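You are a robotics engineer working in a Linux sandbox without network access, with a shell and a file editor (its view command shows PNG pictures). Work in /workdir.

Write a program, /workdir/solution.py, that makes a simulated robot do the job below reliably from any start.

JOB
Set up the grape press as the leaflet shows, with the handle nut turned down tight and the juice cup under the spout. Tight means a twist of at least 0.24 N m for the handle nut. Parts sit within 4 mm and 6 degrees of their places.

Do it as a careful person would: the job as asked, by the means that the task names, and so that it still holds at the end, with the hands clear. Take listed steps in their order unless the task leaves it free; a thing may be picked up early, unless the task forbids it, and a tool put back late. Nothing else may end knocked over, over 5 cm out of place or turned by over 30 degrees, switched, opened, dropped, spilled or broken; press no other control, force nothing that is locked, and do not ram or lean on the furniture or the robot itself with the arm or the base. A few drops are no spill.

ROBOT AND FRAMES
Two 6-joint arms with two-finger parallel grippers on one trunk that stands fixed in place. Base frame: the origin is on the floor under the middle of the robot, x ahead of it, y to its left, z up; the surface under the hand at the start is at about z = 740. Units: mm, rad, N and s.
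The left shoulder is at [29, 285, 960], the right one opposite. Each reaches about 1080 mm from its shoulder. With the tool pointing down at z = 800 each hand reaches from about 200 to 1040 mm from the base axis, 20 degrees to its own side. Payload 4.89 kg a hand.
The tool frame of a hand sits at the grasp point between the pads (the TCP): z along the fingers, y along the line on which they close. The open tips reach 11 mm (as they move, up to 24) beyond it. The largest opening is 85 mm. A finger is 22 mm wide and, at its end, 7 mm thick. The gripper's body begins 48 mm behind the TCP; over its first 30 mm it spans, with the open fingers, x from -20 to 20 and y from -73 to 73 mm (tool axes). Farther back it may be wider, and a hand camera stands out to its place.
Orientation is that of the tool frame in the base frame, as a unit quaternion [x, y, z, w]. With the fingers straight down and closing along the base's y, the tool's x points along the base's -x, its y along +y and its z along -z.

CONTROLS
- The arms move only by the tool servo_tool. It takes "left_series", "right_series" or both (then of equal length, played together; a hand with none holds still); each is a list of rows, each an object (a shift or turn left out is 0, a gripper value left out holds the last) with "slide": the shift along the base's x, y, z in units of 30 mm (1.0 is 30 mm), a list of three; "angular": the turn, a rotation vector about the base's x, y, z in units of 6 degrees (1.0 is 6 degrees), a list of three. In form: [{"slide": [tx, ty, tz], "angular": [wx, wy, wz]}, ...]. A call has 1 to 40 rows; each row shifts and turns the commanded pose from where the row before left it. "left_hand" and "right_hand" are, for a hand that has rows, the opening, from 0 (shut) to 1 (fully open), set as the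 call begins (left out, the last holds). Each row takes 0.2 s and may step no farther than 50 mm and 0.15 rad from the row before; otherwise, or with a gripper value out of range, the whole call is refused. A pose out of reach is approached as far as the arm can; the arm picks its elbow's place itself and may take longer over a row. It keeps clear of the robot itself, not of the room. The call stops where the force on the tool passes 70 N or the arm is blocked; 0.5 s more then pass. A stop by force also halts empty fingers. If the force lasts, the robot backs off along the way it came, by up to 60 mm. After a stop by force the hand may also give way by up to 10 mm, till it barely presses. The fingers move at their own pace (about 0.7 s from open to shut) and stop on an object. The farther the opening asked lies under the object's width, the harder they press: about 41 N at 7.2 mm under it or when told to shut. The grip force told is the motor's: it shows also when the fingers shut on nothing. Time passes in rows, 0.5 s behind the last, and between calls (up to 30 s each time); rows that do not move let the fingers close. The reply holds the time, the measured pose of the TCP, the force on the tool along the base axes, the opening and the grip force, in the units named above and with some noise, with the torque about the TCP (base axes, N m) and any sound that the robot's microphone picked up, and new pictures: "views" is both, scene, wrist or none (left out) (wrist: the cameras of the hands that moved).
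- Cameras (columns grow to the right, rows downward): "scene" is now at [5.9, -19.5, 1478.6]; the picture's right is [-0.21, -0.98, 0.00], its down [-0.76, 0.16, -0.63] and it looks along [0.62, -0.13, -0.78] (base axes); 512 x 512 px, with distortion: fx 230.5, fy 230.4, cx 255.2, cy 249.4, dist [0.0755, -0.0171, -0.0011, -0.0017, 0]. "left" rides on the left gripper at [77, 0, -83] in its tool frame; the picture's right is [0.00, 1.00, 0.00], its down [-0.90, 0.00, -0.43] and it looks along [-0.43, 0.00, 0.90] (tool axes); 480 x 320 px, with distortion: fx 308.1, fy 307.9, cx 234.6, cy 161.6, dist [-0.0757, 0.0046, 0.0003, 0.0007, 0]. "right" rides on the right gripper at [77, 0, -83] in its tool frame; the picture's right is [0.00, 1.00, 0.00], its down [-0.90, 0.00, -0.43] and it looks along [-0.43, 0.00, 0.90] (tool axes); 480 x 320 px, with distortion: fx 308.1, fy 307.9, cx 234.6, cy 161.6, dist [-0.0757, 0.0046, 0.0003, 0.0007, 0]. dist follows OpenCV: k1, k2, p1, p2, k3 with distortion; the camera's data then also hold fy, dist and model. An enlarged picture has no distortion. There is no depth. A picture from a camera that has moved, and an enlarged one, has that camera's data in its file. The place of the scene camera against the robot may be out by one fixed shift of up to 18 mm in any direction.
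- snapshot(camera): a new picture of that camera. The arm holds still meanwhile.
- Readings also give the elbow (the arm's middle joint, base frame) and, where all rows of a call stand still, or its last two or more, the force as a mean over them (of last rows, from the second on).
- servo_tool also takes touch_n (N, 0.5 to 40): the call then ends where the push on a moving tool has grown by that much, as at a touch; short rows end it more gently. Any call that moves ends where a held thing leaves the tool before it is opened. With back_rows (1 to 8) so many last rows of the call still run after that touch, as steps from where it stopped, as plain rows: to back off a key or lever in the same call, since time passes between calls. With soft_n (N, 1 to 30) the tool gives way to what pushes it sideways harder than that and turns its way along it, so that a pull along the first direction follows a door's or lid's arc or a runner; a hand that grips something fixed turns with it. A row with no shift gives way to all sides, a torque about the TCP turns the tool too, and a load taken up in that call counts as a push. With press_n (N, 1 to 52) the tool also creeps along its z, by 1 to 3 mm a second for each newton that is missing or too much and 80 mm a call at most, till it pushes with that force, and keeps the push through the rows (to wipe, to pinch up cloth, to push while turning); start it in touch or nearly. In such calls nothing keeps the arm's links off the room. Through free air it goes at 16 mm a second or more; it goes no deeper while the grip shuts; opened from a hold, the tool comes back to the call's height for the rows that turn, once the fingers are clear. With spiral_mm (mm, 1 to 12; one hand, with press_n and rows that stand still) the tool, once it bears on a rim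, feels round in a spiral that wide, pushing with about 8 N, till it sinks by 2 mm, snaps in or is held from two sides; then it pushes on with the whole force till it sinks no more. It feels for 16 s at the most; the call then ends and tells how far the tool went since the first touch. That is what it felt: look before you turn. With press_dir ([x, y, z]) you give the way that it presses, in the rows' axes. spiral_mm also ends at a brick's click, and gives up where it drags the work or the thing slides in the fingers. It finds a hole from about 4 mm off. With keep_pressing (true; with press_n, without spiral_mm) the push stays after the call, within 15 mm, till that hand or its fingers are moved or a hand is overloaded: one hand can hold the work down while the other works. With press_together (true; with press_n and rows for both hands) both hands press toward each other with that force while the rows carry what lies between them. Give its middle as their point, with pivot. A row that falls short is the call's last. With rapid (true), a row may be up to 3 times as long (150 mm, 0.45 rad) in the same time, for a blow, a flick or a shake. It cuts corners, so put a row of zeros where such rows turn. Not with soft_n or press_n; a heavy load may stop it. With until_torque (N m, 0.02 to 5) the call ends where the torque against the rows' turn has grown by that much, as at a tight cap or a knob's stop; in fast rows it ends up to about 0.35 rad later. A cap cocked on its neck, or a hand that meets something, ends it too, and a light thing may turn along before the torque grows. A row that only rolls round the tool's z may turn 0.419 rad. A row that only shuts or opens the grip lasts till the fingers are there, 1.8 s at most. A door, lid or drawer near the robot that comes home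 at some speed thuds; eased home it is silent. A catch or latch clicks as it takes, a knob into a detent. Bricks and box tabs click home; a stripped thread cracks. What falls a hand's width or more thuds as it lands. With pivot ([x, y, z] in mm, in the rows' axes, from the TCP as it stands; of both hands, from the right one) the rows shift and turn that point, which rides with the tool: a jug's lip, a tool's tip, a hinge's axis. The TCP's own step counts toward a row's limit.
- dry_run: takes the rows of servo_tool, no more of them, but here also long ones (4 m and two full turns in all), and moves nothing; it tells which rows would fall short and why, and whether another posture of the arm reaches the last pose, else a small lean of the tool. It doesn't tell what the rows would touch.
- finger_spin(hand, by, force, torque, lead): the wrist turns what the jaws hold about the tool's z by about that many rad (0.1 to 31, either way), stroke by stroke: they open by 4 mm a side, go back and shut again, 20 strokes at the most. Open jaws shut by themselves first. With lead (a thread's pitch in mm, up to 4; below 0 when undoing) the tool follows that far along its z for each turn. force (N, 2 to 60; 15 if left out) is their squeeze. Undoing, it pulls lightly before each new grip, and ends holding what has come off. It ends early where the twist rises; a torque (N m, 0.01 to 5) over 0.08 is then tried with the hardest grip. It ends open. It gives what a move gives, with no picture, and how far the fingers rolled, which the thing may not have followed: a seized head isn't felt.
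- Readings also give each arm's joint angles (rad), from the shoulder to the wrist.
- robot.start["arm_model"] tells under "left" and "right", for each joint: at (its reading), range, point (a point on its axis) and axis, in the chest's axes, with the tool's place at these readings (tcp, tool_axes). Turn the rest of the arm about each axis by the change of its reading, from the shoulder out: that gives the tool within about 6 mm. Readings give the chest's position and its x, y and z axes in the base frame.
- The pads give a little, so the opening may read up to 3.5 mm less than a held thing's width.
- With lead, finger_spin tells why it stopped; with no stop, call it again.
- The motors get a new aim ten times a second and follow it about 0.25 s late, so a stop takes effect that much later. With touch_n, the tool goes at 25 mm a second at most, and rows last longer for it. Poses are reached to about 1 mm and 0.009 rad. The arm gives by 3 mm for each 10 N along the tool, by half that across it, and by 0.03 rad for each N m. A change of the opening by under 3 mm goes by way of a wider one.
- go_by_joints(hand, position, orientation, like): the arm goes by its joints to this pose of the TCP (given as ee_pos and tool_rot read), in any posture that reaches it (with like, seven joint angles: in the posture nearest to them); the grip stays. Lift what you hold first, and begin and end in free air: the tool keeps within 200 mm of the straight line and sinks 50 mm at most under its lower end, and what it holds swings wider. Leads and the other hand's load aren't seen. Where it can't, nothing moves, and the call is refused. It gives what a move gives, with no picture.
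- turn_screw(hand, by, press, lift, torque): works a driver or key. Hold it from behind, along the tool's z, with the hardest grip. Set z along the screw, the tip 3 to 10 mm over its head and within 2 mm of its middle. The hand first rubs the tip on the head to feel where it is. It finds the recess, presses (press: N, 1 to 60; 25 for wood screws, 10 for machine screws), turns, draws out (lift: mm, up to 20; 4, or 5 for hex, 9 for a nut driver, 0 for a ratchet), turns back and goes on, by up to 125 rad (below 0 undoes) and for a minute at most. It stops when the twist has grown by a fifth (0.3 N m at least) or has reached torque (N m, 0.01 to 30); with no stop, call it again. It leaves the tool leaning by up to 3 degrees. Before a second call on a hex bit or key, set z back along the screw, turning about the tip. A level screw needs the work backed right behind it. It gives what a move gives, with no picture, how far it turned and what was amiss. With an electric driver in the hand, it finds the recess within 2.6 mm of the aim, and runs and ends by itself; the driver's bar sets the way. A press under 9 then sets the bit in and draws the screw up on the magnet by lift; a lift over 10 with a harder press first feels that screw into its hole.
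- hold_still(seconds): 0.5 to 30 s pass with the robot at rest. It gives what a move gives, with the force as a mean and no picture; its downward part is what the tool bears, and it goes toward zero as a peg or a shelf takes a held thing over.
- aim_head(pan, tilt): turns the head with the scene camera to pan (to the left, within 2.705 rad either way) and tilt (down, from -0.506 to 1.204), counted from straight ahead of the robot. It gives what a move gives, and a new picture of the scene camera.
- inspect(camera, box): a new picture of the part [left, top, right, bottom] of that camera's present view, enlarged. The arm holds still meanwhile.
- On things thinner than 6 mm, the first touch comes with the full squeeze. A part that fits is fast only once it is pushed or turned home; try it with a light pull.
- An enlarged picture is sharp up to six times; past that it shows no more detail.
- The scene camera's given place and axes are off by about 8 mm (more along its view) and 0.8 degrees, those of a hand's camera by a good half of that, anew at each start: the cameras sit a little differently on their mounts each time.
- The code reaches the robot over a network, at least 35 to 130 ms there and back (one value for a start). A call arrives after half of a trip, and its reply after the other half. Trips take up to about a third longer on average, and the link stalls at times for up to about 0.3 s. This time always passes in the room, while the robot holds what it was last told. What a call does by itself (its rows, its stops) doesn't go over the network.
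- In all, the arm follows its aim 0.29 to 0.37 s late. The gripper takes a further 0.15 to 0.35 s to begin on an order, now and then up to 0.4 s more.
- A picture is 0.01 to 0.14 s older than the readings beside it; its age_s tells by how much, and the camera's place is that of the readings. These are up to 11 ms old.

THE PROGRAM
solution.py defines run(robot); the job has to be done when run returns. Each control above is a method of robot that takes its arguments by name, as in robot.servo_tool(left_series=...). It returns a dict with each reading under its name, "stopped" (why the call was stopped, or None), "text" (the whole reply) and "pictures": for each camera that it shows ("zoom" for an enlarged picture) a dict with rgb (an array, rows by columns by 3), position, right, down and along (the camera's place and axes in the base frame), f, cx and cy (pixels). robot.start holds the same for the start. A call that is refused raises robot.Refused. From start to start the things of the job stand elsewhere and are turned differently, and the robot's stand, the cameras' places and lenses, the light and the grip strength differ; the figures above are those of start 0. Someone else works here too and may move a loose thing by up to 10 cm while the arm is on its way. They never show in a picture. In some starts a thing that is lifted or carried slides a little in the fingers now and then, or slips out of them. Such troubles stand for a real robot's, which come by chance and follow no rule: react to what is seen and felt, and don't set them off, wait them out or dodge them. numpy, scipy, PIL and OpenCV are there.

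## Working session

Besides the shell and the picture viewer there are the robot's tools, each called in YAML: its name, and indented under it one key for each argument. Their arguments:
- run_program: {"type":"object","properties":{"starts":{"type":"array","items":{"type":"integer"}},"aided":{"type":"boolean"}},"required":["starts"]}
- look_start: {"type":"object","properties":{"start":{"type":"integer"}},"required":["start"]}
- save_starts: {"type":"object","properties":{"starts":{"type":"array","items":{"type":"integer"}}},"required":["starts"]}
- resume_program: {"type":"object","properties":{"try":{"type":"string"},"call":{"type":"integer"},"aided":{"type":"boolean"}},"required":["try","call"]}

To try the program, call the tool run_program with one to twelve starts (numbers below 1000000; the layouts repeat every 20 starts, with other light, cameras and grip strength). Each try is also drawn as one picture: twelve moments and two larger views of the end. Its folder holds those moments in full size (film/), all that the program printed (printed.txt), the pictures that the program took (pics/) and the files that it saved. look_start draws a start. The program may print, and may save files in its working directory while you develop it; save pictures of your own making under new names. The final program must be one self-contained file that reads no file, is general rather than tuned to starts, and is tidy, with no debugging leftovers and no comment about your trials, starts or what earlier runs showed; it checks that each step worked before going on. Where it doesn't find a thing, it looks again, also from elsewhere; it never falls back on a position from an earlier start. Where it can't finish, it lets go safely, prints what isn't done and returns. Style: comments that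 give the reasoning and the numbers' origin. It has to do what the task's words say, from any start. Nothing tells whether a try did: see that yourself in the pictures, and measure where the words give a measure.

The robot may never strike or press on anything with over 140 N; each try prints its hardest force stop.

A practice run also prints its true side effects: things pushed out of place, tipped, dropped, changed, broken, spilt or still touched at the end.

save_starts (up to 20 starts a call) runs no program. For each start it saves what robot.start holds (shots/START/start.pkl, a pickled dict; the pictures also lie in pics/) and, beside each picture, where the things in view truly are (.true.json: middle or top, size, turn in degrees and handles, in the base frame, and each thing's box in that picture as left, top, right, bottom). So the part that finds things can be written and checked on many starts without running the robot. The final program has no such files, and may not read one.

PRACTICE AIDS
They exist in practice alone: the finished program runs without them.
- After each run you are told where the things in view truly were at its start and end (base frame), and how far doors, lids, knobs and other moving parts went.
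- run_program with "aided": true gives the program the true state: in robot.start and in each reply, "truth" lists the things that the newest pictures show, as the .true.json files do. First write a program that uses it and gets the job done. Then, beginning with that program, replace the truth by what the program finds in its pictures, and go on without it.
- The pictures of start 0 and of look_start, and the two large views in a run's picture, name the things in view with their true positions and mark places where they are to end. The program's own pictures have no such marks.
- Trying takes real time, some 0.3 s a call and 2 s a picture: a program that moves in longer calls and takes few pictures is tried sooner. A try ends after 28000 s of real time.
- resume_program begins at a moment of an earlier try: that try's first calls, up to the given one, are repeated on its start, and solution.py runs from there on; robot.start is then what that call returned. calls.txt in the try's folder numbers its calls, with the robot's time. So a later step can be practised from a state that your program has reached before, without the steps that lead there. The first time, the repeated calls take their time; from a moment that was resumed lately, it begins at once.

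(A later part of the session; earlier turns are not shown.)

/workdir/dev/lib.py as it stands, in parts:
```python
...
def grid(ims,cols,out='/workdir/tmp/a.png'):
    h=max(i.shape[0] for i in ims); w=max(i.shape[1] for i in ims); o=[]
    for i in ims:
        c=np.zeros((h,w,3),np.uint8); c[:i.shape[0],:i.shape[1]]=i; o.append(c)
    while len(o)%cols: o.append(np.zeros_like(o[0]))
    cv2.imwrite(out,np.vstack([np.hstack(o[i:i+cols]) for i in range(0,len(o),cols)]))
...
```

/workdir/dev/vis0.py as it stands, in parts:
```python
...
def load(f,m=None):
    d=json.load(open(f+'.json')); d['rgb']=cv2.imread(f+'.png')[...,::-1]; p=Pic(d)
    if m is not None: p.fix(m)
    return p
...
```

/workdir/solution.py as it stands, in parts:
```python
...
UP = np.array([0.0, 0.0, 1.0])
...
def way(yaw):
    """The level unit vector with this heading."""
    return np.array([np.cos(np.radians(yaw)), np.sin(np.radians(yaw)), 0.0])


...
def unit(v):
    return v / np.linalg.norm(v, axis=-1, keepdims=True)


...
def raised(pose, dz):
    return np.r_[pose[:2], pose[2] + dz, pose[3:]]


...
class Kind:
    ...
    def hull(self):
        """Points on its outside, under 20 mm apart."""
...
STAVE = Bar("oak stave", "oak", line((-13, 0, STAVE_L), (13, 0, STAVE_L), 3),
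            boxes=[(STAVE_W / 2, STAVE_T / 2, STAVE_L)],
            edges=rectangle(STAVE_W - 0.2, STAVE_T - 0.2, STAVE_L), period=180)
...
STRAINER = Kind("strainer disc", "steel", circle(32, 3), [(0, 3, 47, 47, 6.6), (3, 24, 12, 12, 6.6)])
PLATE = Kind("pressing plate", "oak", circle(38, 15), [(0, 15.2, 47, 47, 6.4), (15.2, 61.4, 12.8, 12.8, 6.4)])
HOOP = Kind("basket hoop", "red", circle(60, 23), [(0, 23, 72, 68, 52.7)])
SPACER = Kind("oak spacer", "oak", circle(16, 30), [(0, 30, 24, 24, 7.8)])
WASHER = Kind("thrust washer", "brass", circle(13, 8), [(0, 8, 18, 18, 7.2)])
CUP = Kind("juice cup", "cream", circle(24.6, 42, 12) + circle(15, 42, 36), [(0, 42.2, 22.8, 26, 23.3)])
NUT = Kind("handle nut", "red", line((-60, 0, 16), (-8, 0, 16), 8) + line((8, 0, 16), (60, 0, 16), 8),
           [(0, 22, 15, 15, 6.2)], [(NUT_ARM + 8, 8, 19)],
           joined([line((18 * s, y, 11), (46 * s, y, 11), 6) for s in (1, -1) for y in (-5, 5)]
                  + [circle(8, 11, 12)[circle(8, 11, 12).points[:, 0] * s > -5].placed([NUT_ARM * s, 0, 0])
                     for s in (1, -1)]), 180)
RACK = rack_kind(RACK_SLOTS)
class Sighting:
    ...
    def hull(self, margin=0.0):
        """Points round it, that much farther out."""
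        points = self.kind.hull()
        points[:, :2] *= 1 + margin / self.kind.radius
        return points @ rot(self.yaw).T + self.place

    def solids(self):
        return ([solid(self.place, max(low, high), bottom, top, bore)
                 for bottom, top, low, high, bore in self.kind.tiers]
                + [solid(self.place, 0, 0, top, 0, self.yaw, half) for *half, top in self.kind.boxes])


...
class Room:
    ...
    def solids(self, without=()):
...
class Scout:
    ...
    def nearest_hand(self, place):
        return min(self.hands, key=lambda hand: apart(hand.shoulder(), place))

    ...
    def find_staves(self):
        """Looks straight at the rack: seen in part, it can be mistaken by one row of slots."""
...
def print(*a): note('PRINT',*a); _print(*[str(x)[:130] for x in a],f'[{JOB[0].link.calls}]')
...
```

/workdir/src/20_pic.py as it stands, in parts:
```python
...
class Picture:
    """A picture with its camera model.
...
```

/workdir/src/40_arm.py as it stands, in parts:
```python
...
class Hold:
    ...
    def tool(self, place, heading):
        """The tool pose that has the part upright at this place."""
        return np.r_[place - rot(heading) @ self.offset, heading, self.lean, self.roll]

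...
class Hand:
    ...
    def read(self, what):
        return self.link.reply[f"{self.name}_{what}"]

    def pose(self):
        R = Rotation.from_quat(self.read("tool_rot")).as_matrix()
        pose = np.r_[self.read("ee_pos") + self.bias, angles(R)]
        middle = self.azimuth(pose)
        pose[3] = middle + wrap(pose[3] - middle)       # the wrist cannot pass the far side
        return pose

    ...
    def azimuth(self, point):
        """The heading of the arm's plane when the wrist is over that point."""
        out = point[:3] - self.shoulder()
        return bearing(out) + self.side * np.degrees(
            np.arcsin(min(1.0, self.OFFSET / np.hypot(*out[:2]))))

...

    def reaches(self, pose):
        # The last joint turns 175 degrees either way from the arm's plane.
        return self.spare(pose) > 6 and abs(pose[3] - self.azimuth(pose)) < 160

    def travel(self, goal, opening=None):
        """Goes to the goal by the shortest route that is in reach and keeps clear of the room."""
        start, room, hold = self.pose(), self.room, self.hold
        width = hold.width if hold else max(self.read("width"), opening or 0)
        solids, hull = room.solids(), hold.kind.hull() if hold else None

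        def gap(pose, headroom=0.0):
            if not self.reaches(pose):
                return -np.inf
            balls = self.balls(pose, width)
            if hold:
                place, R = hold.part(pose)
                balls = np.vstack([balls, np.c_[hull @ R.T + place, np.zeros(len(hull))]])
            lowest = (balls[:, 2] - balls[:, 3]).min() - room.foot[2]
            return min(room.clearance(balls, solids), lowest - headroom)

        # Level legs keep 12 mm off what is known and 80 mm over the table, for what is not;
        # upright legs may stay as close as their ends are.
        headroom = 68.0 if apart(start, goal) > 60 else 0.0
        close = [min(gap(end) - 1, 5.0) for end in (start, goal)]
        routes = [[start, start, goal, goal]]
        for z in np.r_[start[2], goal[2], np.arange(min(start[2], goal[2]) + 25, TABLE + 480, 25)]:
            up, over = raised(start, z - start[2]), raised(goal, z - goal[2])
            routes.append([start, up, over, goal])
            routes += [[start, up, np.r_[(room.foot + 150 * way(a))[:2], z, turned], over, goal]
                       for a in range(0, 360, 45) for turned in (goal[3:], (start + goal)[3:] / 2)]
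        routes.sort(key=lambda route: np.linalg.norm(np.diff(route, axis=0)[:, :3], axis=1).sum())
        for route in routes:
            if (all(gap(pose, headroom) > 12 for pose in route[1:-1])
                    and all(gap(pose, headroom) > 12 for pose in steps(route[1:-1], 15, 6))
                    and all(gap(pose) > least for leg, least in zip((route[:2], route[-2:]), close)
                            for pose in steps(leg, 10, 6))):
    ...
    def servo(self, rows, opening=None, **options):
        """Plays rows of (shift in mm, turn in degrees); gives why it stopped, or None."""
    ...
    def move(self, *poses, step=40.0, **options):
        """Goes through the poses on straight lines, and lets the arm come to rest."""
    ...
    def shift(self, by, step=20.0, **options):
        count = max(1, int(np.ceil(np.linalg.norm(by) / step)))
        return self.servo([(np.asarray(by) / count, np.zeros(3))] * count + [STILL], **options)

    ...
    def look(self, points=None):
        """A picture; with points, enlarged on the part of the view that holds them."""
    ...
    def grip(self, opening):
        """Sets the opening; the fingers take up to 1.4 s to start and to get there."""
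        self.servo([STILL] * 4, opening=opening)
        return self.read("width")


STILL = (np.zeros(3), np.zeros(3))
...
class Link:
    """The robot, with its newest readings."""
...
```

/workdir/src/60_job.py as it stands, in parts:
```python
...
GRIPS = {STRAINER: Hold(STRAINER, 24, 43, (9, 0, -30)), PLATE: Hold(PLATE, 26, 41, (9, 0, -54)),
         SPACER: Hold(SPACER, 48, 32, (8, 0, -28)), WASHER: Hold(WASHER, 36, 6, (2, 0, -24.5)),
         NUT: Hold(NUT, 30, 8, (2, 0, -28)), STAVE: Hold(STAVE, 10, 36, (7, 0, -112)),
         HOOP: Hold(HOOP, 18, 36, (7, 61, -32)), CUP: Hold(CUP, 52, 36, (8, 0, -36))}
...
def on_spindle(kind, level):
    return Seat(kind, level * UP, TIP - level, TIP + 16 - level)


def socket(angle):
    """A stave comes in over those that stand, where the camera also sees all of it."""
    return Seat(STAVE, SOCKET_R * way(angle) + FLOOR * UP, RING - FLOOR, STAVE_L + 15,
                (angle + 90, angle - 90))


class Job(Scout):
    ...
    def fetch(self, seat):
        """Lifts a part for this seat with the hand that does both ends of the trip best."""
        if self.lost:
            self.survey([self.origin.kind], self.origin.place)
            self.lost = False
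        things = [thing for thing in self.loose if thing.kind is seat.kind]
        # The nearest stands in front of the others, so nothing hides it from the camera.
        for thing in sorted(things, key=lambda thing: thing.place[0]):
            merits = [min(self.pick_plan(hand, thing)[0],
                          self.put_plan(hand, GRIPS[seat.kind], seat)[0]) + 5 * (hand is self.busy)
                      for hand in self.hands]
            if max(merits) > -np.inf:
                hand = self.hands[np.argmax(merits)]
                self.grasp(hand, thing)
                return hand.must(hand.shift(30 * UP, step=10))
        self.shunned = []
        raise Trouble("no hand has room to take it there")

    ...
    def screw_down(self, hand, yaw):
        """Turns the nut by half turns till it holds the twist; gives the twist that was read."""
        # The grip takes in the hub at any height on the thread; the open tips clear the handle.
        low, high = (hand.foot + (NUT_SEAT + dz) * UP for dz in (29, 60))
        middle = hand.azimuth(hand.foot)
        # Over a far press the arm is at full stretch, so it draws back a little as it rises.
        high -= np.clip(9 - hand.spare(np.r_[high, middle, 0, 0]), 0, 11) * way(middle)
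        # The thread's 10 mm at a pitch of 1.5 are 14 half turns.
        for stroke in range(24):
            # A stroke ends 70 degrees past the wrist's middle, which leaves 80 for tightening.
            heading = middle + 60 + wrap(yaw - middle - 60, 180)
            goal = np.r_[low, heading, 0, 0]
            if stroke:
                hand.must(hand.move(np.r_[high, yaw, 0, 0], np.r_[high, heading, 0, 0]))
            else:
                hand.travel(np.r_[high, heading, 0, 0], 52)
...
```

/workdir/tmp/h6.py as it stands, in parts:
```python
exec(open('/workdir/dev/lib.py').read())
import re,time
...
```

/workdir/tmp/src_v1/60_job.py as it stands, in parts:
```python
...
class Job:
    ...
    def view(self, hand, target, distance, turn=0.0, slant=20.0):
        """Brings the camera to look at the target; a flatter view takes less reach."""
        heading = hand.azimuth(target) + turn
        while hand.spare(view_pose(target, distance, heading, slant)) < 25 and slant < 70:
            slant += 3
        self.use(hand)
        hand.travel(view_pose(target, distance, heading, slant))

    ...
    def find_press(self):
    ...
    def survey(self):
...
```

```bash
cd /workdir && python - <<'EOF'
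p='src/40_arm.py'; s=open(p).read()
s=s.replace('''    def reaches(self, pose):
        # The last joint turns 175 degrees either way from the arm's plane.
        return self.spare(pose) > 6 and abs(pose[3] - self.azimuth(pose)) < 160
''','''    def reaches(self, pose, spare=6.0):
        # The last joint turns 175 degrees either way from the arm's plane.
        return self.spare(pose) > spare and abs(pose[3] - self.azimuth(pose)) < 160

    def drawn_in(self, pose):
        """The pose, up to 20 mm nearer to the shoulder if the arm would be at full stretch."""
        pull = np.clip(1.1 * (8 - self.spare(pose)), 0, 20)
        return np.r_[pose[:3] - pull * way(self.azimuth(pose)), pose[3:]]
''')
s=s.replace("""            if not self.reaches(pose):
                return -np.inf
""","""            if not self.reaches(pose, spare):
                return -np.inf
""")
s=s.replace("""        solids, hull = room.solids(), hold.kind.hull() if hold else None
""","""        solids, hull = room.solids(), hold.kind.hull() if hold else None
        spare = min(6.0, self.spare(start) - 2)
""")
s=s.replace("""            up, over = raised(start, z - start[2]), raised(goal, z - goal[2])
""","""            up, over = (self.drawn_in(raised(end, z - end[2])) for end in (start, goal))
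""")
open(p,'w').write(s)
p='src/60_job.py'; s=open(p).read()
s=s.replace("""        high -= np.clip(9 - hand.spare(np.r_[high, middle, 0, 0]), 0, 11) * way(middle)
""","""        high = hand.drawn_in(np.r_[high, middle, 0, 0])[:3]
""")
s=s.replace("""                    hand.shift(30 * UP, step=10)
                # Seen at 45""","""                    hand.move(hand.drawn_in(raised(hand.pose(), 30)), step=10)
                # Seen at 45""")
open(p,'w').write(s)
EOF
cat > dev/drops.py <<'EOF'

import pickle,traceback
def pack(p): return dict(rgb=p.rgb.astype(np.uint8),position=p.p,right=p.R[:,0],down=p.R[:,1],along=p.R[:,2],f=p.f[0],fy=p.f[1],cx=p.c[0],cy=p.c[1],dist=p.dist,cast=p.cast,balls=p.balls)
TRUTH={}
_call=Link.call
def call(self,control,**a):
    r=_call(self,control,**a)
    if r.get('truth'): TRUTH['t']=r['truth']['things'] if isinstance(r['truth'],dict) else r['truth']
    return r
Link.call=call
def run(robot):
    job=Job(robot); job.find_press(); job.survey([STRAINER, PLATE, RACK, HOOP, SPACER, SPACER, WASHER, NUT, CUP]); job.find_staves()
    rng=np.random.default_rng(int(abs(job.room.foot[0]*1000))); out=[]; fallen=[]
    for kind in rng.permutation(np.array([STRAINER,PLATE,STAVE,STAVE,STAVE,HOOP,SPACER,WASHER,NUT,CUP],object)):
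        try:
            job.lost=False
            job.fetch(socket(18) if kind is STAVE else on_spindle(kind,150)); hand=job.busy; foot=hand.foot
            u=unit((job.origin.place-foot)*(1,1,0)); r=94+rng.uniform(-0.6,0.7)*kind.radius+30; z=185 if kind is STAVE else 256
            hd=hand.azimuth(foot); g=hand.hold.tool(foot+r*u+z*UP,hd); g[4]+=rng.uniform(-15,25)
            hand.travel(g); hand.hold=None; hand.servo([(-12*u,np.zeros(3))]*4+[STILL]*6,opening=85)
            near=foot+r*u; hand=job.nearest_hand(near); wide=[]; T=[]
            for turn,slant in ((0,20),(55,40),(-55,40)):
                job.view(hand,near+30*UP,450,turn,slant); wide.append(pack(hand.look())); T+=TRUTH['t']
            known=[t.place+t.kind.height/2*UP for t in job.room.things if t.kind is kind]+[c for k,c in fallen if k is kind]
            T=[t for t in T if t['name']==kind.name and all(np.linalg.norm(np.array(t['centre'])-c)>9 for c in known)]
            rec=dict(kind=kind.name,near=near,wide=wide,truth=T[:1],foot=hand.foot,spout=job.room.spout,things=[(t.kind.name,t.place.copy(),t.yaw) for t in job.room.things],fallen=[(k.name,c) for k,c in fallen],close=[]); out.append(rec)
            if T:
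                c=np.array(T[0]['centre']); fallen.append((kind,c))
                for turn,slant in ((0,20),(55,40),(-55,40)):
                    job.view(hand,c,330,turn,slant); rec['close'].append(pack(hand.look(c+np.vstack([np.eye(3),-np.eye(3)])*(max(kind.radius,kind.height/2)+25))))
        except Trouble as e:
            print(kind.name,str(e)[:60])
            if job.busy.hold: job.busy.hold=None; job.busy.grip(85)
    pickle.dump(out,open('drops.pkl','wb'))
EOF
cat src/*.py dev/drops.py > solution.py
```

```text
(no output)
```

run_program:
  starts: [1,4,8,12,15]
  aided: true

```text
start 1: the program ran to its end; ended at 416 s after 204 calls; force stops 0; side effects: gp cup was dropped, not set down; gp plate was dropped, not set down; gp hoop was dropped, not set down; gp strainer was dropped, not set down; picture: runs/024_start1/film.png
truly, at the start (base frame, mm): strainer disc middle [604.0, 145.0, 752.0], turned -153.0 degrees; pressing plate middle [658.0, -289.0, 771.0], turned -162.0 degrees; oak spacer middle [597.0, 33.0, 755.0], turned 86.0 degrees; oak spacer middle [591.0, -61.0, 755.0], turned -63.0 degrees; thrust washer middle [536.0, -143.0, 744.0], turned -21.0 degrees; oak stave middle [708.0, 114.0, 801.0], turned -170.0 degrees; oak stave middle [748.0, 121.0, 801.0], turned -170.0 degrees; oak stave middle [787.0, 128.0, 801.0], turned -170.0 degrees; oak stave middle [826.0, 135.0, 801.0], turned -170.0 degrees; oak stave middle [866.0, 141.0, 801.0], turned -170.0 degrees; oak stave middle [717.0, 63.0, 801.0], turned -170.0 degrees; oak stave middle [756.0, 70.0, 801.0], turned -170.0 degrees; oak stave middle [796.0, 77.0, 801.0], turned -170.0 degrees; oak stave middle [835.0, 83.0, 801.0], turned -170.0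 degrees; oak stave middle [875.0, 90.0, 801.0], turned -170.0 degrees; basket hoop middle [812.0, -323.0, 751.0], turned 88.0 degrees
truly, at the end (base frame, mm): strainer disc middle [721.0, 10.0, 787.0], turned -162.0 degrees; pressing plate middle [647.0, -270.0, 769.0], turned 131.0 degrees; oak spacer middle [597.0, 33.0, 755.0], turned 86.0 degrees; oak spacer middle [623.0, -50.0, 764.0], turned 166.0 degrees; thrust washer middle [536.0, -143.0, 744.0], turned -21.0 degrees; oak stave middle [800.0, 22.0, 758.0], turned 64.0 degrees; oak stave middle [748.0, 121.0, 801.0], turned -170.0 degrees; oak stave middle [787.0, 128.0, 801.0], turned -170.0 degrees; oak stave middle [827.0, 135.0, 801.0], turned -170.0 degrees; oak stave middle [866.0, 142.0, 801.0], turned -170.0 degrees; oak stave middle [743.0, 58.0, 777.0], turned -80.0 degrees; oak stave middle [755.0, 76.0, 801.0], turned -170.0 degrees; oak stave middle [794.0, 83.0, 801.0], turned -170.0 degrees; oak stave middle [835.0, 84.0, 801.0], turned -170.0 degrees; oak stave middle [875.0, 90.0, 801.0], turned -170.0 degrees; basket hoop middle [791.0, -198.0, 797.0], turned 123.0 degrees
oak stave the hand met something 22 mm over it
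thrust washer no hand has room to take it there
handle nut no hand has room to take it there

start 4: the program ran to its end; ended at 439 s after 206 calls; force stops 0; side effects: gp plate on the floor; gp spacer1 on the floor; gp cup was dropped, not set down; gp strainer was dropped, not set down; gp hoop was dropped, not set down; gp plate was dropped, not set down; picture: runs/024_start4/film.png
truly, at the start (base frame, mm): strainer disc middle [474.0, 211.0, 752.0], turned -153.0 degrees; pressing plate middle [555.0, -265.0, 771.0], turned 90.0 degrees; oak spacer middle [473.0, 97.0, 755.0], turned 84.0 degrees; oak spacer middle [441.0, 19.0, 755.0], turned 91.0 degrees; thrust washer middle [502.0, -117.0, 744.0], turned -164.0 degrees; oak stave middle [603.0, 267.0, 801.0], turned 167.0 degrees; oak stave middle [642.0, 258.0, 801.0], turned 167.0 degrees; oak stave middle [681.0, 249.0, 801.0], turned 167.0 degrees; oak stave middle [720.0, 240.0, 801.0], turned 167.0 degrees; oak stave middle [759.0, 231.0, 801.0], turned 167.0 degrees; oak stave middle [591.0, 216.0, 801.0], turned 167.0 degrees; oak stave middle [630.0, 207.0, 801.0], turned 167.0 degrees; oak stave middle [669.0, 198.0, 801.0], turned 167.0 degrees; oak stave middle [708.0, 189.0, 801.0], turned 167.0 degrees; oak stave middle [747.0, 181.0, 801.0], turned 167.0 degrees; basket hoop middle [715.0, -259.0, 751.0], turned -159.0 degrees
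truly, at the end (base frame, mm): strainer disc middle [474.0, 170.0, 752.0], turned -146.0 degrees; oak spacer middle [473.0, 97.0, 755.0], turned 84.0 degrees; oak spacer middle [455.0, 841.0, 23.0], turned -126.0 degrees; thrust washer middle [502.0, -117.0, 744.0], turned -164.0 degrees; oak stave middle [662.0, 133.0, 745.0], turned 36.0 degrees; oak stave middle [642.0, 258.0, 801.0], turned 167.0 degrees; oak stave middle [681.0, 249.0, 801.0], turned 167.0 degrees; oak stave middle [720.0, 240.0, 801.0], turned 167.0 degrees; oak stave middle [759.0, 231.0, 801.0], turned 167.0 degrees; oak stave middle [590.0, 71.0, 745.0], turned -62.0 degrees; oak stave middle [610.0, 90.0, 755.0], turned -53.0 degrees; oak stave middle [669.0, 198.0, 801.0], turned 167.0 degrees; oak stave middle [708.0, 189.0, 801.0], turned 167.0 degrees; oak stave middle [747.0, 181.0, 801.0], turned 167.0 degrees; basket hoop middle [738.0, -155.0, 792.0], turned -131.0 degrees; handle nut middle [461.0, -231.0, 751.0], turned -88.0 degrees
thrust washer no hand has room to take it there
oak spacer the right arm has no clear way to [378. 658. 127.]
pressing plate the right arm has no clear way to [-585.  557.  151.]
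handle nut no hand has room to take it there

start 8: the program ran to its end; ended at 432 s after 205 calls; force stops 0; side effects: gp cup broken; picture: runs/024_start8/film.png
truly, at the start (base frame, mm): strainer disc middle [653.0, 214.0, 752.0], turned 174.0 degrees; pressing plate middle [708.0, -287.0, 771.0], turned 78.0 degrees; oak spacer middle [656.0, 108.0, 755.0], turned -178.0 degrees; oak spacer middle [611.0, 36.0, 755.0], turned -69.0 degrees; thrust washer middle [668.0, -84.0, 744.0], turned 111.0 degrees; oak stave middle [762.0, 167.0, 801.0], turned -168.0 degrees; oak stave middle [802.0, 176.0, 801.0], turned -168.0 degrees; oak stave middle [841.0, 184.0, 801.0], turned -168.0 degrees; oak stave middle [880.0, 192.0, 801.0], turned -168.0 degrees; oak stave middle [919.0, 200.0, 801.0], turned -168.0 degrees; oak stave middle [773.0, 116.0, 801.0], turned -168.0 degrees; oak stave middle [812.0, 125.0, 801.0], turned -168.0 degrees; oak stave middle [851.0, 133.0, 801.0], turned -168.0 degrees; oak stave middle [891.0, 141.0, 801.0], turned -168.0 degrees; oak stave middle [930.0, 149.0, 801.0], turned -168.0 degrees; basket hoop middle [879.0, -256.0, 751.0], turned 99.0 degrees
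truly, at the end (base frame, mm): strainer disc middle [722.0, 194.0, 753.0], turned 58.0 degrees; pressing plate middle [802.0, -317.0, 768.0], turned 41.0 degrees; oak spacer middle [648.0, 106.0, 755.0], turned 180.0 degrees; oak spacer middle [565.0, -59.0, 764.0], turned 68.0 degrees; thrust washer middle [668.0, -84.0, 744.0], turned 111.0 degrees; oak stave middle [724.0, 101.0, 745.0], turned 1.0 degrees; oak stave middle [880.0, 33.0, 745.0], turned 30.0 degrees; oak stave middle [841.0, 184.0, 801.0], turned -168.0 degrees; oak stave middle [880.0, 192.0, 801.0], turned -168.0 degrees; oak stave middle [919.0, 200.0, 801.0], turned -168.0 degrees; oak stave middle [647.0, 218.0, 745.0], turned -36.0 degrees; oak stave middle [812.0, 125.0, 801.0], turned -168.0 degrees; oak stave middle [851.0, 133.0, 801.0], turned -168.0 degrees; oak stave middle [891.0, 141.0, 801.0], turned -168.0 degrees; oak stave middle [930.0, 149.0, 801.0], turned -168.0 degrees; basket hoop middle [882.0, -254.0, 751.0], turned 100.0 degrees
thrust washer no hand has room to take it there
basket hoop the hand met something 7 mm over it
handle nut no hand has room to take it there

start 12: the program ran to its end; ended at 425 s after 214 calls; force stops 0; side effects: gp cup was dropped, not set down; gp hoop was dropped, not set down; gp plate was dropped, not set down; gp strainer was dropped, not set down; picture: runs/024_start12/film.png
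truly, at the start (base frame, mm): strainer disc middle [587.0, 209.0, 752.0], turned 86.0 degrees; pressing plate middle [645.0, -289.0, 771.0], turned 96.0 degrees; oak spacer middle [581.0, 113.0, 755.0], turned 81.0 degrees; oak spacer middle [567.0, 5.0, 755.0], turned -83.0 degrees; thrust washer middle [609.0, -60.0, 744.0], turned 18.0 degrees; oak stave middle [715.0, 261.0, 801.0], turned 155.0 degrees; oak stave middle [751.0, 244.0, 801.0], turned 155.0 degrees; oak stave middle [787.0, 228.0, 801.0], turned 155.0 degrees; oak stave middle [824.0, 211.0, 801.0], turned 155.0 degrees; oak stave middle [860.0, 194.0, 801.0], turned 155.0 degrees; oak stave middle [693.0, 214.0, 801.0], turned 155.0 degrees; oak stave middle [729.0, 197.0, 801.0], turned 155.0 degrees; oak stave middle [766.0, 180.0, 801.0], turned 155.0 degrees; oak stave middle [802.0, 164.0, 801.0], turned 155.0 degrees; oak stave middle [838.0, 147.0, 801.0], turned 155.0 degrees; basket hoop middle [846.0, -255.0, 751.0], turned 90.0 degrees
truly, at the end (base frame, mm): strainer disc middle [617.0, 83.0, 752.0], turned -153.0 degrees; pressing plate middle [652.0, -222.0, 768.0], turned 36.0 degrees; oak spacer middle [559.0, 123.0, 755.0], turned 95.0 degrees; oak spacer middle [903.0, 418.0, 764.0], turned 8.0 degrees; thrust washer middle [609.0, -60.0, 744.0], turned 18.0 degrees; oak stave middle [825.0, 80.0, 745.0], turned 94.0 degrees; oak stave middle [751.0, 245.0, 801.0], turned 155.0 degrees; oak stave middle [787.0, 228.0, 801.0], turned 155.0 degrees; oak stave middle [824.0, 211.0, 801.0], turned 155.0 degrees; oak stave middle [860.0, 195.0, 801.0], turned 155.0 degrees; oak stave middle [687.0, 157.0, 745.0], turned -95.0 degrees; oak stave middle [663.0, 155.0, 755.0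], turned -144.0 degrees; oak stave middle [766.0, 180.0, 801.0], turned 155.0 degrees; oak stave middle [802.0, 164.0, 801.0], turned 155.0 degrees; oak stave middle [838.0, 147.0, 801.0], turned 155.0 degrees; basket hoop middle [843.0, -150.0, 792.0], turned 109.0 degrees
oak spacer the right arm has no clear way to [916. 221. 872.]
handle nut no hand has room to take it there
thrust washer no hand has room to take it there

start 15: the program ran to its end; ended at 455 s after 226 calls; force stops 0; side effects: gp cup was dropped, not set down; gp hoop was dropped, not set down; gp strainer was dropped, not set down; gp plate was dropped, not set down; picture: runs/024_start15/film.png
truly, at the start (base frame, mm): strainer disc middle [453.0, 158.0, 752.0], turned 91.0 degrees; pressing plate middle [477.0, -335.0, 771.0], turned 104.0 degrees; oak spacer middle [430.0, 53.0, 755.0], turned 103.0 degrees; oak spacer middle [510.0, 50.0, 755.0], turned 100.0 degrees; thrust washer middle [423.0, -116.0, 744.0], turned -75.0 degrees; oak stave middle [568.0, 173.0, 801.0], turned -173.0 degrees; oak stave middle [607.0, 178.0, 801.0], turned -173.0 degrees; oak stave middle [647.0, 183.0, 801.0], turned -173.0 degrees; oak stave middle [687.0, 188.0, 801.0], turned -173.0 degrees; oak stave middle [726.0, 193.0, 801.0], turned -173.0 degrees; oak stave middle [574.0, 121.0, 801.0], turned -173.0 degrees; oak stave middle [614.0, 126.0, 801.0], turned -173.0 degrees; oak stave middle [654.0, 131.0, 801.0], turned -173.0 degrees; oak stave middle [693.0, 136.0, 801.0], turned -173.0 degrees; oak stave middle [733.0, 141.0, 801.0], turned -173.0 degrees; basket hoop middle [679.0, -301.0, 751.0], turned 74.0 degrees
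truly, at the end (base frame, mm): strainer disc middle [456.0, 104.0, 756.0], turned -32.0 degrees; pressing plate middle [422.0, -354.0, 771.0], turned 140.0 degrees; oak spacer middle [530.0, 186.0, 764.0], turned -84.0 degrees; oak spacer middle [475.0, 45.0, 755.0], turned 101.0 degrees; thrust washer middle [423.0, -116.0, 744.0], turned -75.0 degrees; oak stave middle [694.0, 69.0, 745.0], turned -73.0 degrees; oak stave middle [520.0, 80.0, 745.0], turned -93.0 degrees; oak stave middle [648.0, 185.0, 801.0], turned -174.0 degrees; oak stave middle [688.0, 190.0, 801.0], turned -174.0 degrees; oak stave middle [728.0, 194.0, 801.0], turned -174.0 degrees; oak stave middle [536.0, 12.0, 745.0], turned -43.0 degrees; oak stave middle [614.0, 129.0, 801.0], turned -174.0 degrees; oak stave middle [654.0, 133.0, 801.0], turned -174.0 degrees; oak stave middle [694.0, 138.0, 801.0], turned -174.0 degrees; oak stave middle [733.0, 142.0, 801.0], turned -174.0 degrees; basket hoop middle [664.0, -194.0, 797.0], turned 80.0 degrees
handle nut no hand has room to take it there
thrust washer no hand has room to take it there
```

```bash
cd /workdir && cat > dev/dropdata.py <<'EOF'
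exec(open('/workdir/dev/lib.py').read())
KINDS={k.name:k for k in [*GRIPS,RACK]}
def unpack(d):
    p=Picture(d,cast=d['cast']); p.balls=d['balls']; return p
DR=[]
for d in sorted(glob.glob('/workdir/runs/*/drops.pkl')):
    for i,r in enumerate(pickle.load(open(d,'rb'))):
        r['id']=d.split('/')[-2].replace('_start','s')[1:]+'.'+str(i); DR.append(r)
EOF
cat > tmp/d1.py <<'EOF'
exec(open('/workdir/dev/dropdata.py').read())
print([r['truth'] for r in DR if r['kind']=='pressing plate'][0])
ims=[]
for r in sorted(DR,key=lambda r:r['kind']):
    if r['close'] and r['kind']!='oak stave':
        im=cv2.resize(r['close'][0]['rgb'][::-1,::-1,::-1],None,fx=0.52,fy=0.52,interpolation=cv2.INTER_AREA).copy(); cv2.putText(im,r['id'],(2,12),0,0.45,(255,0,255)); ims.append(im)
grid(ims,6); print(len(ims),ims[0].shape)
EOF
python tmp/d1.py
```

```text
[{'name': 'pressing plate', 'centre': [674.0, -307.0, 769.0], 'size': [94.0, 94.0, 62.0], 'yaw': 105.0, 'tilt': 126, 'foot_top_z': [709.0, 829.0]}]
17 (166, 250, 3)
```

View /workdir/tmp/a.png

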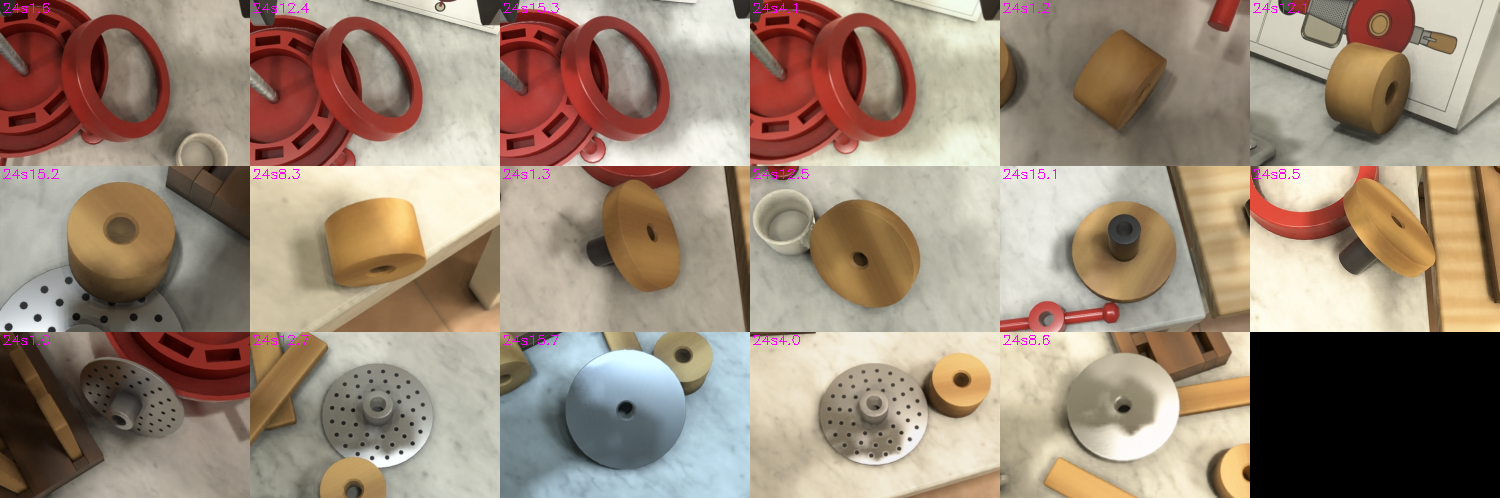

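```bash
cd /workdir && ls && wc -l src/*.py dev/*.py && cat src/10_geom.py src/20_pic.py
```

```text
dev
pics
runs
shots
solution.py
src
start0
tmp
trace.txt
   77 src/10_geom.py
  266 src/20_pic.py
  236 src/30_parts.py
   61 src/35_room.py
  263 src/40_arm.py
  165 src/50_survey.py
  397 src/60_job.py
   13 src/70_run.py
   40 dev/base0.py
   40 dev/collect.py
   14 dev/data.py
    8 dev/dropdata.py
   34 dev/drops.py
   15 dev/kin.py
    8 dev/leaf.py
   35 dev/lib.py
   13 dev/mont.py
   19 dev/show.py
   76 dev/trace.py
   76 dev/vis0.py
 1856 total
"""Sets up the grape press in the leaflet's order.

Order: strainer, pressing plate, ten staves, hoop, two spacers, washer, handle nut, cup.
Lengths are mm and angles degrees. A tool pose is (x, y, z, heading, lean, roll): with all
angles 0 the fingers point down and close along y, and a lean swings them toward the heading.
The sizes of the parts and of the gripper were triangulated from hand camera pictures.
"""
from contextlib import suppress
from itertools import product

import cv2
import numpy as np
from scipy.optimize import least_squares
from scipy.spatial.transform import Rotation

TABLE = 740.0                           # the task's figure; the press's fit refines it
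FLOOR, RING, TIP = 60.0, 80.0, 240.0    # pan floor, socket ring and spindle tip over the table
SOCKET_R, RING_IN, RING_OUT, PAN_R = 59.0, 49.8, 71.0, 94.0
SPOUT_R = 123.0                         # the spout's mouth from the spindle
STAVE_W, STAVE_T, STAVE_L = 25.6, 9.6, 110.0
RACK_FLOOR, RACK_TOP = 6.0, 22.0
RACK_SLOTS = [(x, y) for x in (-80, -40, 0, 40, 80) for y in (-26, 26)]

CAMERA = np.array([77.0, 0.0, -83.0])   # nominal place of a hand camera in the tool frame
CAMERA_TILT = 25.5                      # it looks this much toward the fingers
DOWN = np.diag([-1.0, 1.0, -1.0])
UP = np.array([0.0, 0.0, 1.0])


class Trouble(Exception):
    """A step did not work; the text says what was seen or felt."""


def rot(yaw=0.0, lean=0.0, roll=0.0):
    return Rotation.from_euler("ZYX", [yaw, -lean, roll], degrees=True).as_matrix()


def axes(pose):
    return rot(*pose[3:]) @ DOWN


def angles(R):
    yaw, pitch, roll = Rotation.from_matrix(R @ DOWN).as_euler("ZYX", degrees=True)
    return np.array([yaw, -pitch, roll])


def way(yaw):
    """The level unit vector with this heading."""
    return np.array([np.cos(np.radians(yaw)), np.sin(np.radians(yaw)), 0.0])


def bearing(v):
    return float(np.degrees(np.arctan2(v[1], v[0])))


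def wrap(angle, period=360.0):
    return (angle + period / 2) % period - period / 2


def unit(v):
    return v / np.linalg.norm(v, axis=-1, keepdims=True)


def apart(a, b):
    """Level distance."""
    return float(np.hypot(a[0] - b[0], a[1] - b[1]))


def tilt(R):
    """How far these axes' z is from upright."""
    return float(np.degrees(np.arccos(min(1.0, R[2, 2]))))


def raised(pose, dz):
    return np.r_[pose[:2], pose[2] + dz, pose[3:]]


# ---------------------------------------------------------------- pictures and outlines

def sample(image, uv):
    uv = np.clip(np.nan_to_num(uv), -1e4, 1e4).astype(np.float32)
    return cv2.remap(image, uv[..., 0], uv[..., 1], cv2.INTER_LINEAR,
                     borderMode=cv2.BORDER_REPLICATE)


# Hues as (log red/green, log green/blue) against the table, and how far they may stray.
COLOURS = {"oak": ((0.23, 0.35), (0.11, 0.14)), "brass": ((0.10, 0.55), (0.20, 0.30)),
           "red": ((0.95, 0.05), (0.70, 0.22)), "steel": ((0.0, 0.0), (0.12, 0.10)),
           "cream": ((0.02, 0.10), (0.10, 0.13))}


class Picture:
    """A picture with its camera model.

    mount is the camera's error, a shift and a turn, and cast is the hue it gives the table."""

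    def __init__(self, data, mount=np.zeros(6), cast=None):
        self.rgb = np.asarray(data["rgb"]).astype(np.float32)
        self.f = np.array([data["f"], data.get("fy", data["f"])], float)
        self.c = np.array([data["cx"], data["cy"]], float)
        self.dist = np.array(data.get("dist", np.zeros(5)), float)
        self.given_p = np.array(data["position"], float)
        self.given_R = Rotation.from_matrix(
            np.array([data["right"], data["down"], data["along"]], float).T).as_matrix()
        self.set_mount(mount)
        self.balls = None       # the gripper's, for a hand camera
        log = np.log(cv2.GaussianBlur(self.rgb, (0, 0), 0.8) + 8)
        self.hue, self.cast = log[..., :2] - log[..., 1:], cast
        if cast is None:
            # All else here is warmer than the grey table, so the coolest pixels tell the cast.
            lit = self.hue[log[..., 1] > np.percentile(log[..., 1], 40)]
            self.cast = np.median(lit[lit.sum(1) <= np.percentile(lit.sum(1), 35)], axis=0)
        # The square root evens out the grain between dark and bright faces.
        self.tone = cv2.GaussianBlur(np.sqrt(self.rgb + 4) * 16, (0, 0), 0.8)

    def colour(self, name):
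        """For each pixel, 0 to 1: how near its hue is to that colour's."""
        middle, spread = COLOURS[name]
        off = (self.hue - self.cast - middle) / spread
        return np.exp(-0.5 * ((off * off) ** 2).sum(-1)).astype(np.float32)

    def share_of(self, name, points):
        """How much of these points shows that colour."""
        uv = self.project(points)
        return float((sample(self.colour(name), uv[None])[0] * self.shows(uv, 0)).mean())

    def set_mount(self, mount):
        self.p = self.given_p + self.given_R @ mount[:3]
        self.R = self.given_R @ Rotation.from_rotvec(np.radians(mount[3:])).as_matrix()

    def project(self, points):
        d = (np.asarray(points, float) - self.p) @ self.R
        # Points behind or far beside the camera are sent well outside the picture.
        x = np.clip(d[..., :2] / np.maximum(d[..., 2:], 1e-3), -1.6, 1.6)
        if self.dist.any():
            k1, k2, p1, p2, k3 = self.dist
            a, b = x[..., 0], x[..., 1]
            r2 = a * a + b * b
            g = 1 + r2 * (k1 + r2 * (k2 + r2 * k3))
            x = np.stack([a * g + 2 * p1 * a * b + p2 * (r2 + 2 * a * a),
                          b * g + p1 * (r2 + 2 * b * b) + 2 * p2 * a * b], -1)
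        return x * self.f + self.c

    def shows(self, uv, border=3):
        size = np.array(self.rgb.shape[1::-1])
        return np.all((uv >= border) & (uv < size - 1 - border), axis=-1)

    def pixel(self, point):
        """The size of a pixel at that point, in mm."""
        return float((point - self.p) @ self.R[:, 2] / self.f[0])


class Outline:
    """Points on edges, each with the edge's direction."""

    def __init__(self, points, tangents):
        self.points, self.tangents = np.asarray(points, float), np.asarray(tangents, float)

    def __add__(self, other):
        return Outline(np.vstack([self.points, other.points]),
                       np.vstack([self.tangents, other.tangents]))

    def __getitem__(self, keep):
        return Outline(self.points[keep], self.tangents[keep])

    def placed(self, p, R=np.eye(3)):
        return Outline(self.points @ R.T + p, self.tangents @ R.T)


def joined(outlines):
    return sum(outlines[1:], outlines[0])


def circle(radius, z, count=48):
    a = (np.arange(count) + 0.5) * 2 * np.pi / count
    return Outline(np.c_[radius * np.cos(a), radius * np.sin(a), np.full(count, z)],
                   np.c_[-np.sin(a), np.cos(a), np.zeros(count)])


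def line(a, b, count):
    """Points on the middle part of a straight edge, away from its corners."""
    a, b = np.array(a, float), np.array(b, float)
    share = (np.arange(count)[:, None] + 1.0) / (count + 1)
    return Outline(a + share * (b - a), np.tile(unit(b - a), (count, 1)))


def rectangle(long, short, z):
    x, y = long / 2, short / 2
    return joined([line((-x, s * y, z), (x, s * y, z), 6) + line((s * x, -y, z), (s * x, y, z), 3)
                   for s in (1, -1)])


def find_edges(pic, outline, reach):
    """Looks across each outline point, reach pixels either way, for the nearest strong edge.

    Gives the edges' pixels, their normals, and where there was one."""
    uv = pic.project(outline.points)
    t = pic.project(outline.points + 0.5 * outline.tangents) - uv + 1e-9
    normal = unit(np.c_[-t[:, 1], t[:, 0]])
    steps = np.arange(-reach - 1.0, reach + 1.01, 0.5)
    profile = sample(pic.tone, uv[:, None] + steps[None, :, None] * normal[:, None])
    slope = np.linalg.norm(profile[:, 2:] - profile[:, :-2], axis=-1)
    steps, middle = steps[2:-2], slope[:, 1:-1]
    peaks = (middle >= slope[:, :-2]) & (middle >= slope[:, 2:])
    k = (peaks * np.sqrt(middle) * np.exp(-0.5 * (steps / reach) ** 2)).argmax(1)
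    i = np.arange(len(k))
    a, b, c = slope[i, k], slope[i, k + 1], slope[i, k + 2]
    fine = np.clip(0.5 * (a - c) / np.minimum(a - 2 * b + c, -1e-6), -1, 1)
    found = peaks[i, k] & (b > 3.0) & pic.shows(uv)     # 3 lies just over the grain's slope
    return uv + (steps[k] + 0.5 * fine)[:, None] * normal, normal, found


def fit(pic, model, guess, leeway, reaches):
    """Moves the numbers in guess till the outline model(numbers) lies on the picture's edges.

    leeway is how far each number is expected to be off, and reaches are the search widths in
    pixels, pass by pass. Gives the numbers and the share of points that lie on an edge."""
    x = np.zeros(len(guess))        # in units of the leeway
    for reach in reaches:
        uv, normal, found = find_edges(pic, model(guess + x * leeway), reach)
        drawn = np.array([pic.project(model(guess + (x + step) * leeway).points)
                          for step in np.vstack([np.zeros(len(x)), 0.05 * np.eye(len(x))])])
        misses = ((drawn - uv) * normal).sum(-1)[:, found]
        slopes, step = (misses[1:] - misses[0]) / 0.05, np.zeros(len(x))
        for spread in np.maximum(0.5, reach / np.array([1, 2, 3, 4, 4, 4])):
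            # Far misses count little, and as neighbours err alike, four count as one reading.
            weights = slopes / (4 * (spread ** 2 + (misses[0] + step @ slopes) ** 2))
            step = -np.linalg.solve(weights @ slopes.T + np.eye(len(x)), weights @ misses[0] + x)
        x = x + step
    hits = np.abs(misses[0] + step @ slopes) < max(0.9, reach / 2)
    return guess + x * leeway, float(hits.sum() / max(pic.shows(drawn[0]).sum(), 20))


class Map:
    """A square of the table, redrawn from one picture as if seen from straight above."""

    def __init__(self, pic, centre, half, cell):
        self.pic, self.cell, self.fields = pic, cell, {}
        side = np.arange(-half, half + cell / 2, cell)
        self.xy = np.stack(np.meshgrid(centre[0] + side, centre[1] + side, indexing="ij"), -1)

    def level(self, image, z):
        """The image laid on the plane at height z; 0 where the picture does not reach."""
        uv = self.pic.project(np.dstack([self.xy, np.full(self.xy.shape[:2], z)]))
        shown = self.pic.shows(uv, 1)
        values = sample(image, uv)
        return values * (shown[..., None] if values.ndim == 3 else shown), shown

    def edge_field(self, z):
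        """Edge directions as doubled angles, so that dark-light and light-dark count alike."""
        if z not in self.fields:
            tone, shown = self.level(self.pic.tone, z)
            gx, gy = np.gradient(cv2.GaussianBlur(tone, (0, 0), 0.6), axis=(0, 1))
            inside = cv2.erode(shown.astype(np.uint8), np.ones((7, 7), np.uint8))
            weight = inside / ((gx * gx + gy * gy).sum(-1) + 12.0)
            self.fields[z] = [(part.sum(-1) * weight).astype(np.float32)
                              for part in (gx * gx - gy * gy, 2 * gx * gy)]
        return self.fields[z]

    def gather(self, field, points, weights):
        """For each cell, the weighted sum of the field at these offsets from it."""
        cells = np.round(points[:, :2] / self.cell).astype(int)
        half = np.abs(cells).max()
        kernel = np.zeros((2 * half + 1,) * 2, np.float32)
        np.add.at(kernel, tuple((cells + half).T), weights)
        return cv2.filter2D(field, -1, kernel, borderType=cv2.BORDER_CONSTANT)

    def match(self, outline):
        """How well the outline, shifted to each cell, lies on edges: 1 at best."""
        score = 0.0
        heights = np.round(outline.points[:, 2], 1)
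        for z in np.unique(heights):
            part = outline[heights == z]
            tx, ty = part.tangents[:, 0], part.tangents[:, 1]
            for field, weights in zip(self.edge_field(z), (ty * ty - tx * tx, -2 * tx * ty)):
                score = score + self.gather(field, part.points, weights)
        return score / len(heights)

    def peaks(self, score, count, spacing):
        """The best cells, at least spacing apart, as (score, xy)."""
        score, found = score.copy(), []
        for _ in range(count):
            i = np.unravel_index(score.argmax(), score.shape)
            found.append((float(score[i]), self.xy[i]))
            score[np.linalg.norm(self.xy - self.xy[i], axis=-1) < spacing] = -1
        return found


# The ring's top: its two rims and the ten sockets, which lie 18 degrees off the spout.
SOCKET_RING = joined(
    [circle(RING_IN, 0), circle(RING_OUT, 0)]
    + [rectangle(STAVE_W + 0.6, STAVE_T + 0.6, 0).placed(SOCKET_R * way(a), rot(a + 90))
       for a in range(18, 360, 36)])


def pan_candidates(pic):
    """The places ahead of the robot that look most like a red dish of the pan's size."""
    top = Map(pic, (700, 0), 700, 5.0)
    dish = np.vstack([circle(r, 0, 2 * r).points for r in range(5, int(PAN_R), 5)])
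    score = top.gather(top.level(pic.colour("red"), TABLE + RING)[0], dish, 1 / len(dish))
    return [np.r_[xy, TABLE + RING] for value, xy in top.peaks(score, 3, 150) if value > 0.4]


def find_ring(pic, near, half):
    """The socket ring's middle and yaw (up to a multiple of 36) in one picture, or None."""
    top = Map(pic, near, half + 80, 1.25)
    # An uncalibrated camera may see the ring some 15 mm too high or too low.
    for z in near[2] + np.array([0, 8, -8, 16, -16]):
        score, xy, yaw = max((top.peaks(top.match(SOCKET_RING.placed(z * UP, rot(yaw))), 1, 0)[0]
                              + (yaw,) for yaw in range(-18, 18, 3)), key=lambda found: found[0])
        ring, share = fit(pic, lambda x: SOCKET_RING.placed(x[:3], rot(x[3])),
                          np.r_[xy, z, yaw], np.array([8, 8, 15, 3.0]), (4, 3, 2, 2))
        if score > 0.4 and share > 0.6:
            return ring
    return None


def calibrate(pics, rings):
    """Fits the camera's mount and the ring's place together to views from several sides.

    Gives the mount, the ring (x, y, z, yaw) and the median miss in pixels."""
    edges = [find_edges(pic, SOCKET_RING.placed(ring[:3], rot(ring[3])), 2)
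             for pic, ring in zip(pics, rings)]
    # Each view numbered the sockets by its own yaw.
    turns = [36 * round((ring[3] - rings[0][3]) / 36) for ring in rings]
    leeway = np.array([5, 5, 5, 0.5, 0.5, 0.5])     # the task's figures for a hand camera

    # A view's given place is unsteady by 0.1 mm, so each may also slide by half a pixel.
    leeway = np.r_[leeway, np.full(4, np.inf), np.full(2 * len(pics), 0.5)]

    def misses(x):
        off = []
        for pic, (uv, normal, found), turn, slide in zip(pics, edges, turns, x[10:].reshape(-1, 2)):
            pic.set_mount(x[:6])
            points = SOCKET_RING.placed(x[6:9], rot(x[9] + turn)).points
            off.append(((pic.project(points) + slide - uv) * normal).sum(1)[found])
        return np.concatenate(off + [0.4 * x / leeway])

    x = least_squares(misses, np.r_[np.zeros(6), rings[0], np.zeros(2 * len(pics))]).x
    x = least_squares(misses, x, loss="soft_l1", f_scale=0.5).x
    return x[:6], x[6:10], float(max(np.median(np.abs(misses(x))), np.abs(x[10:]).max() / 4))
```

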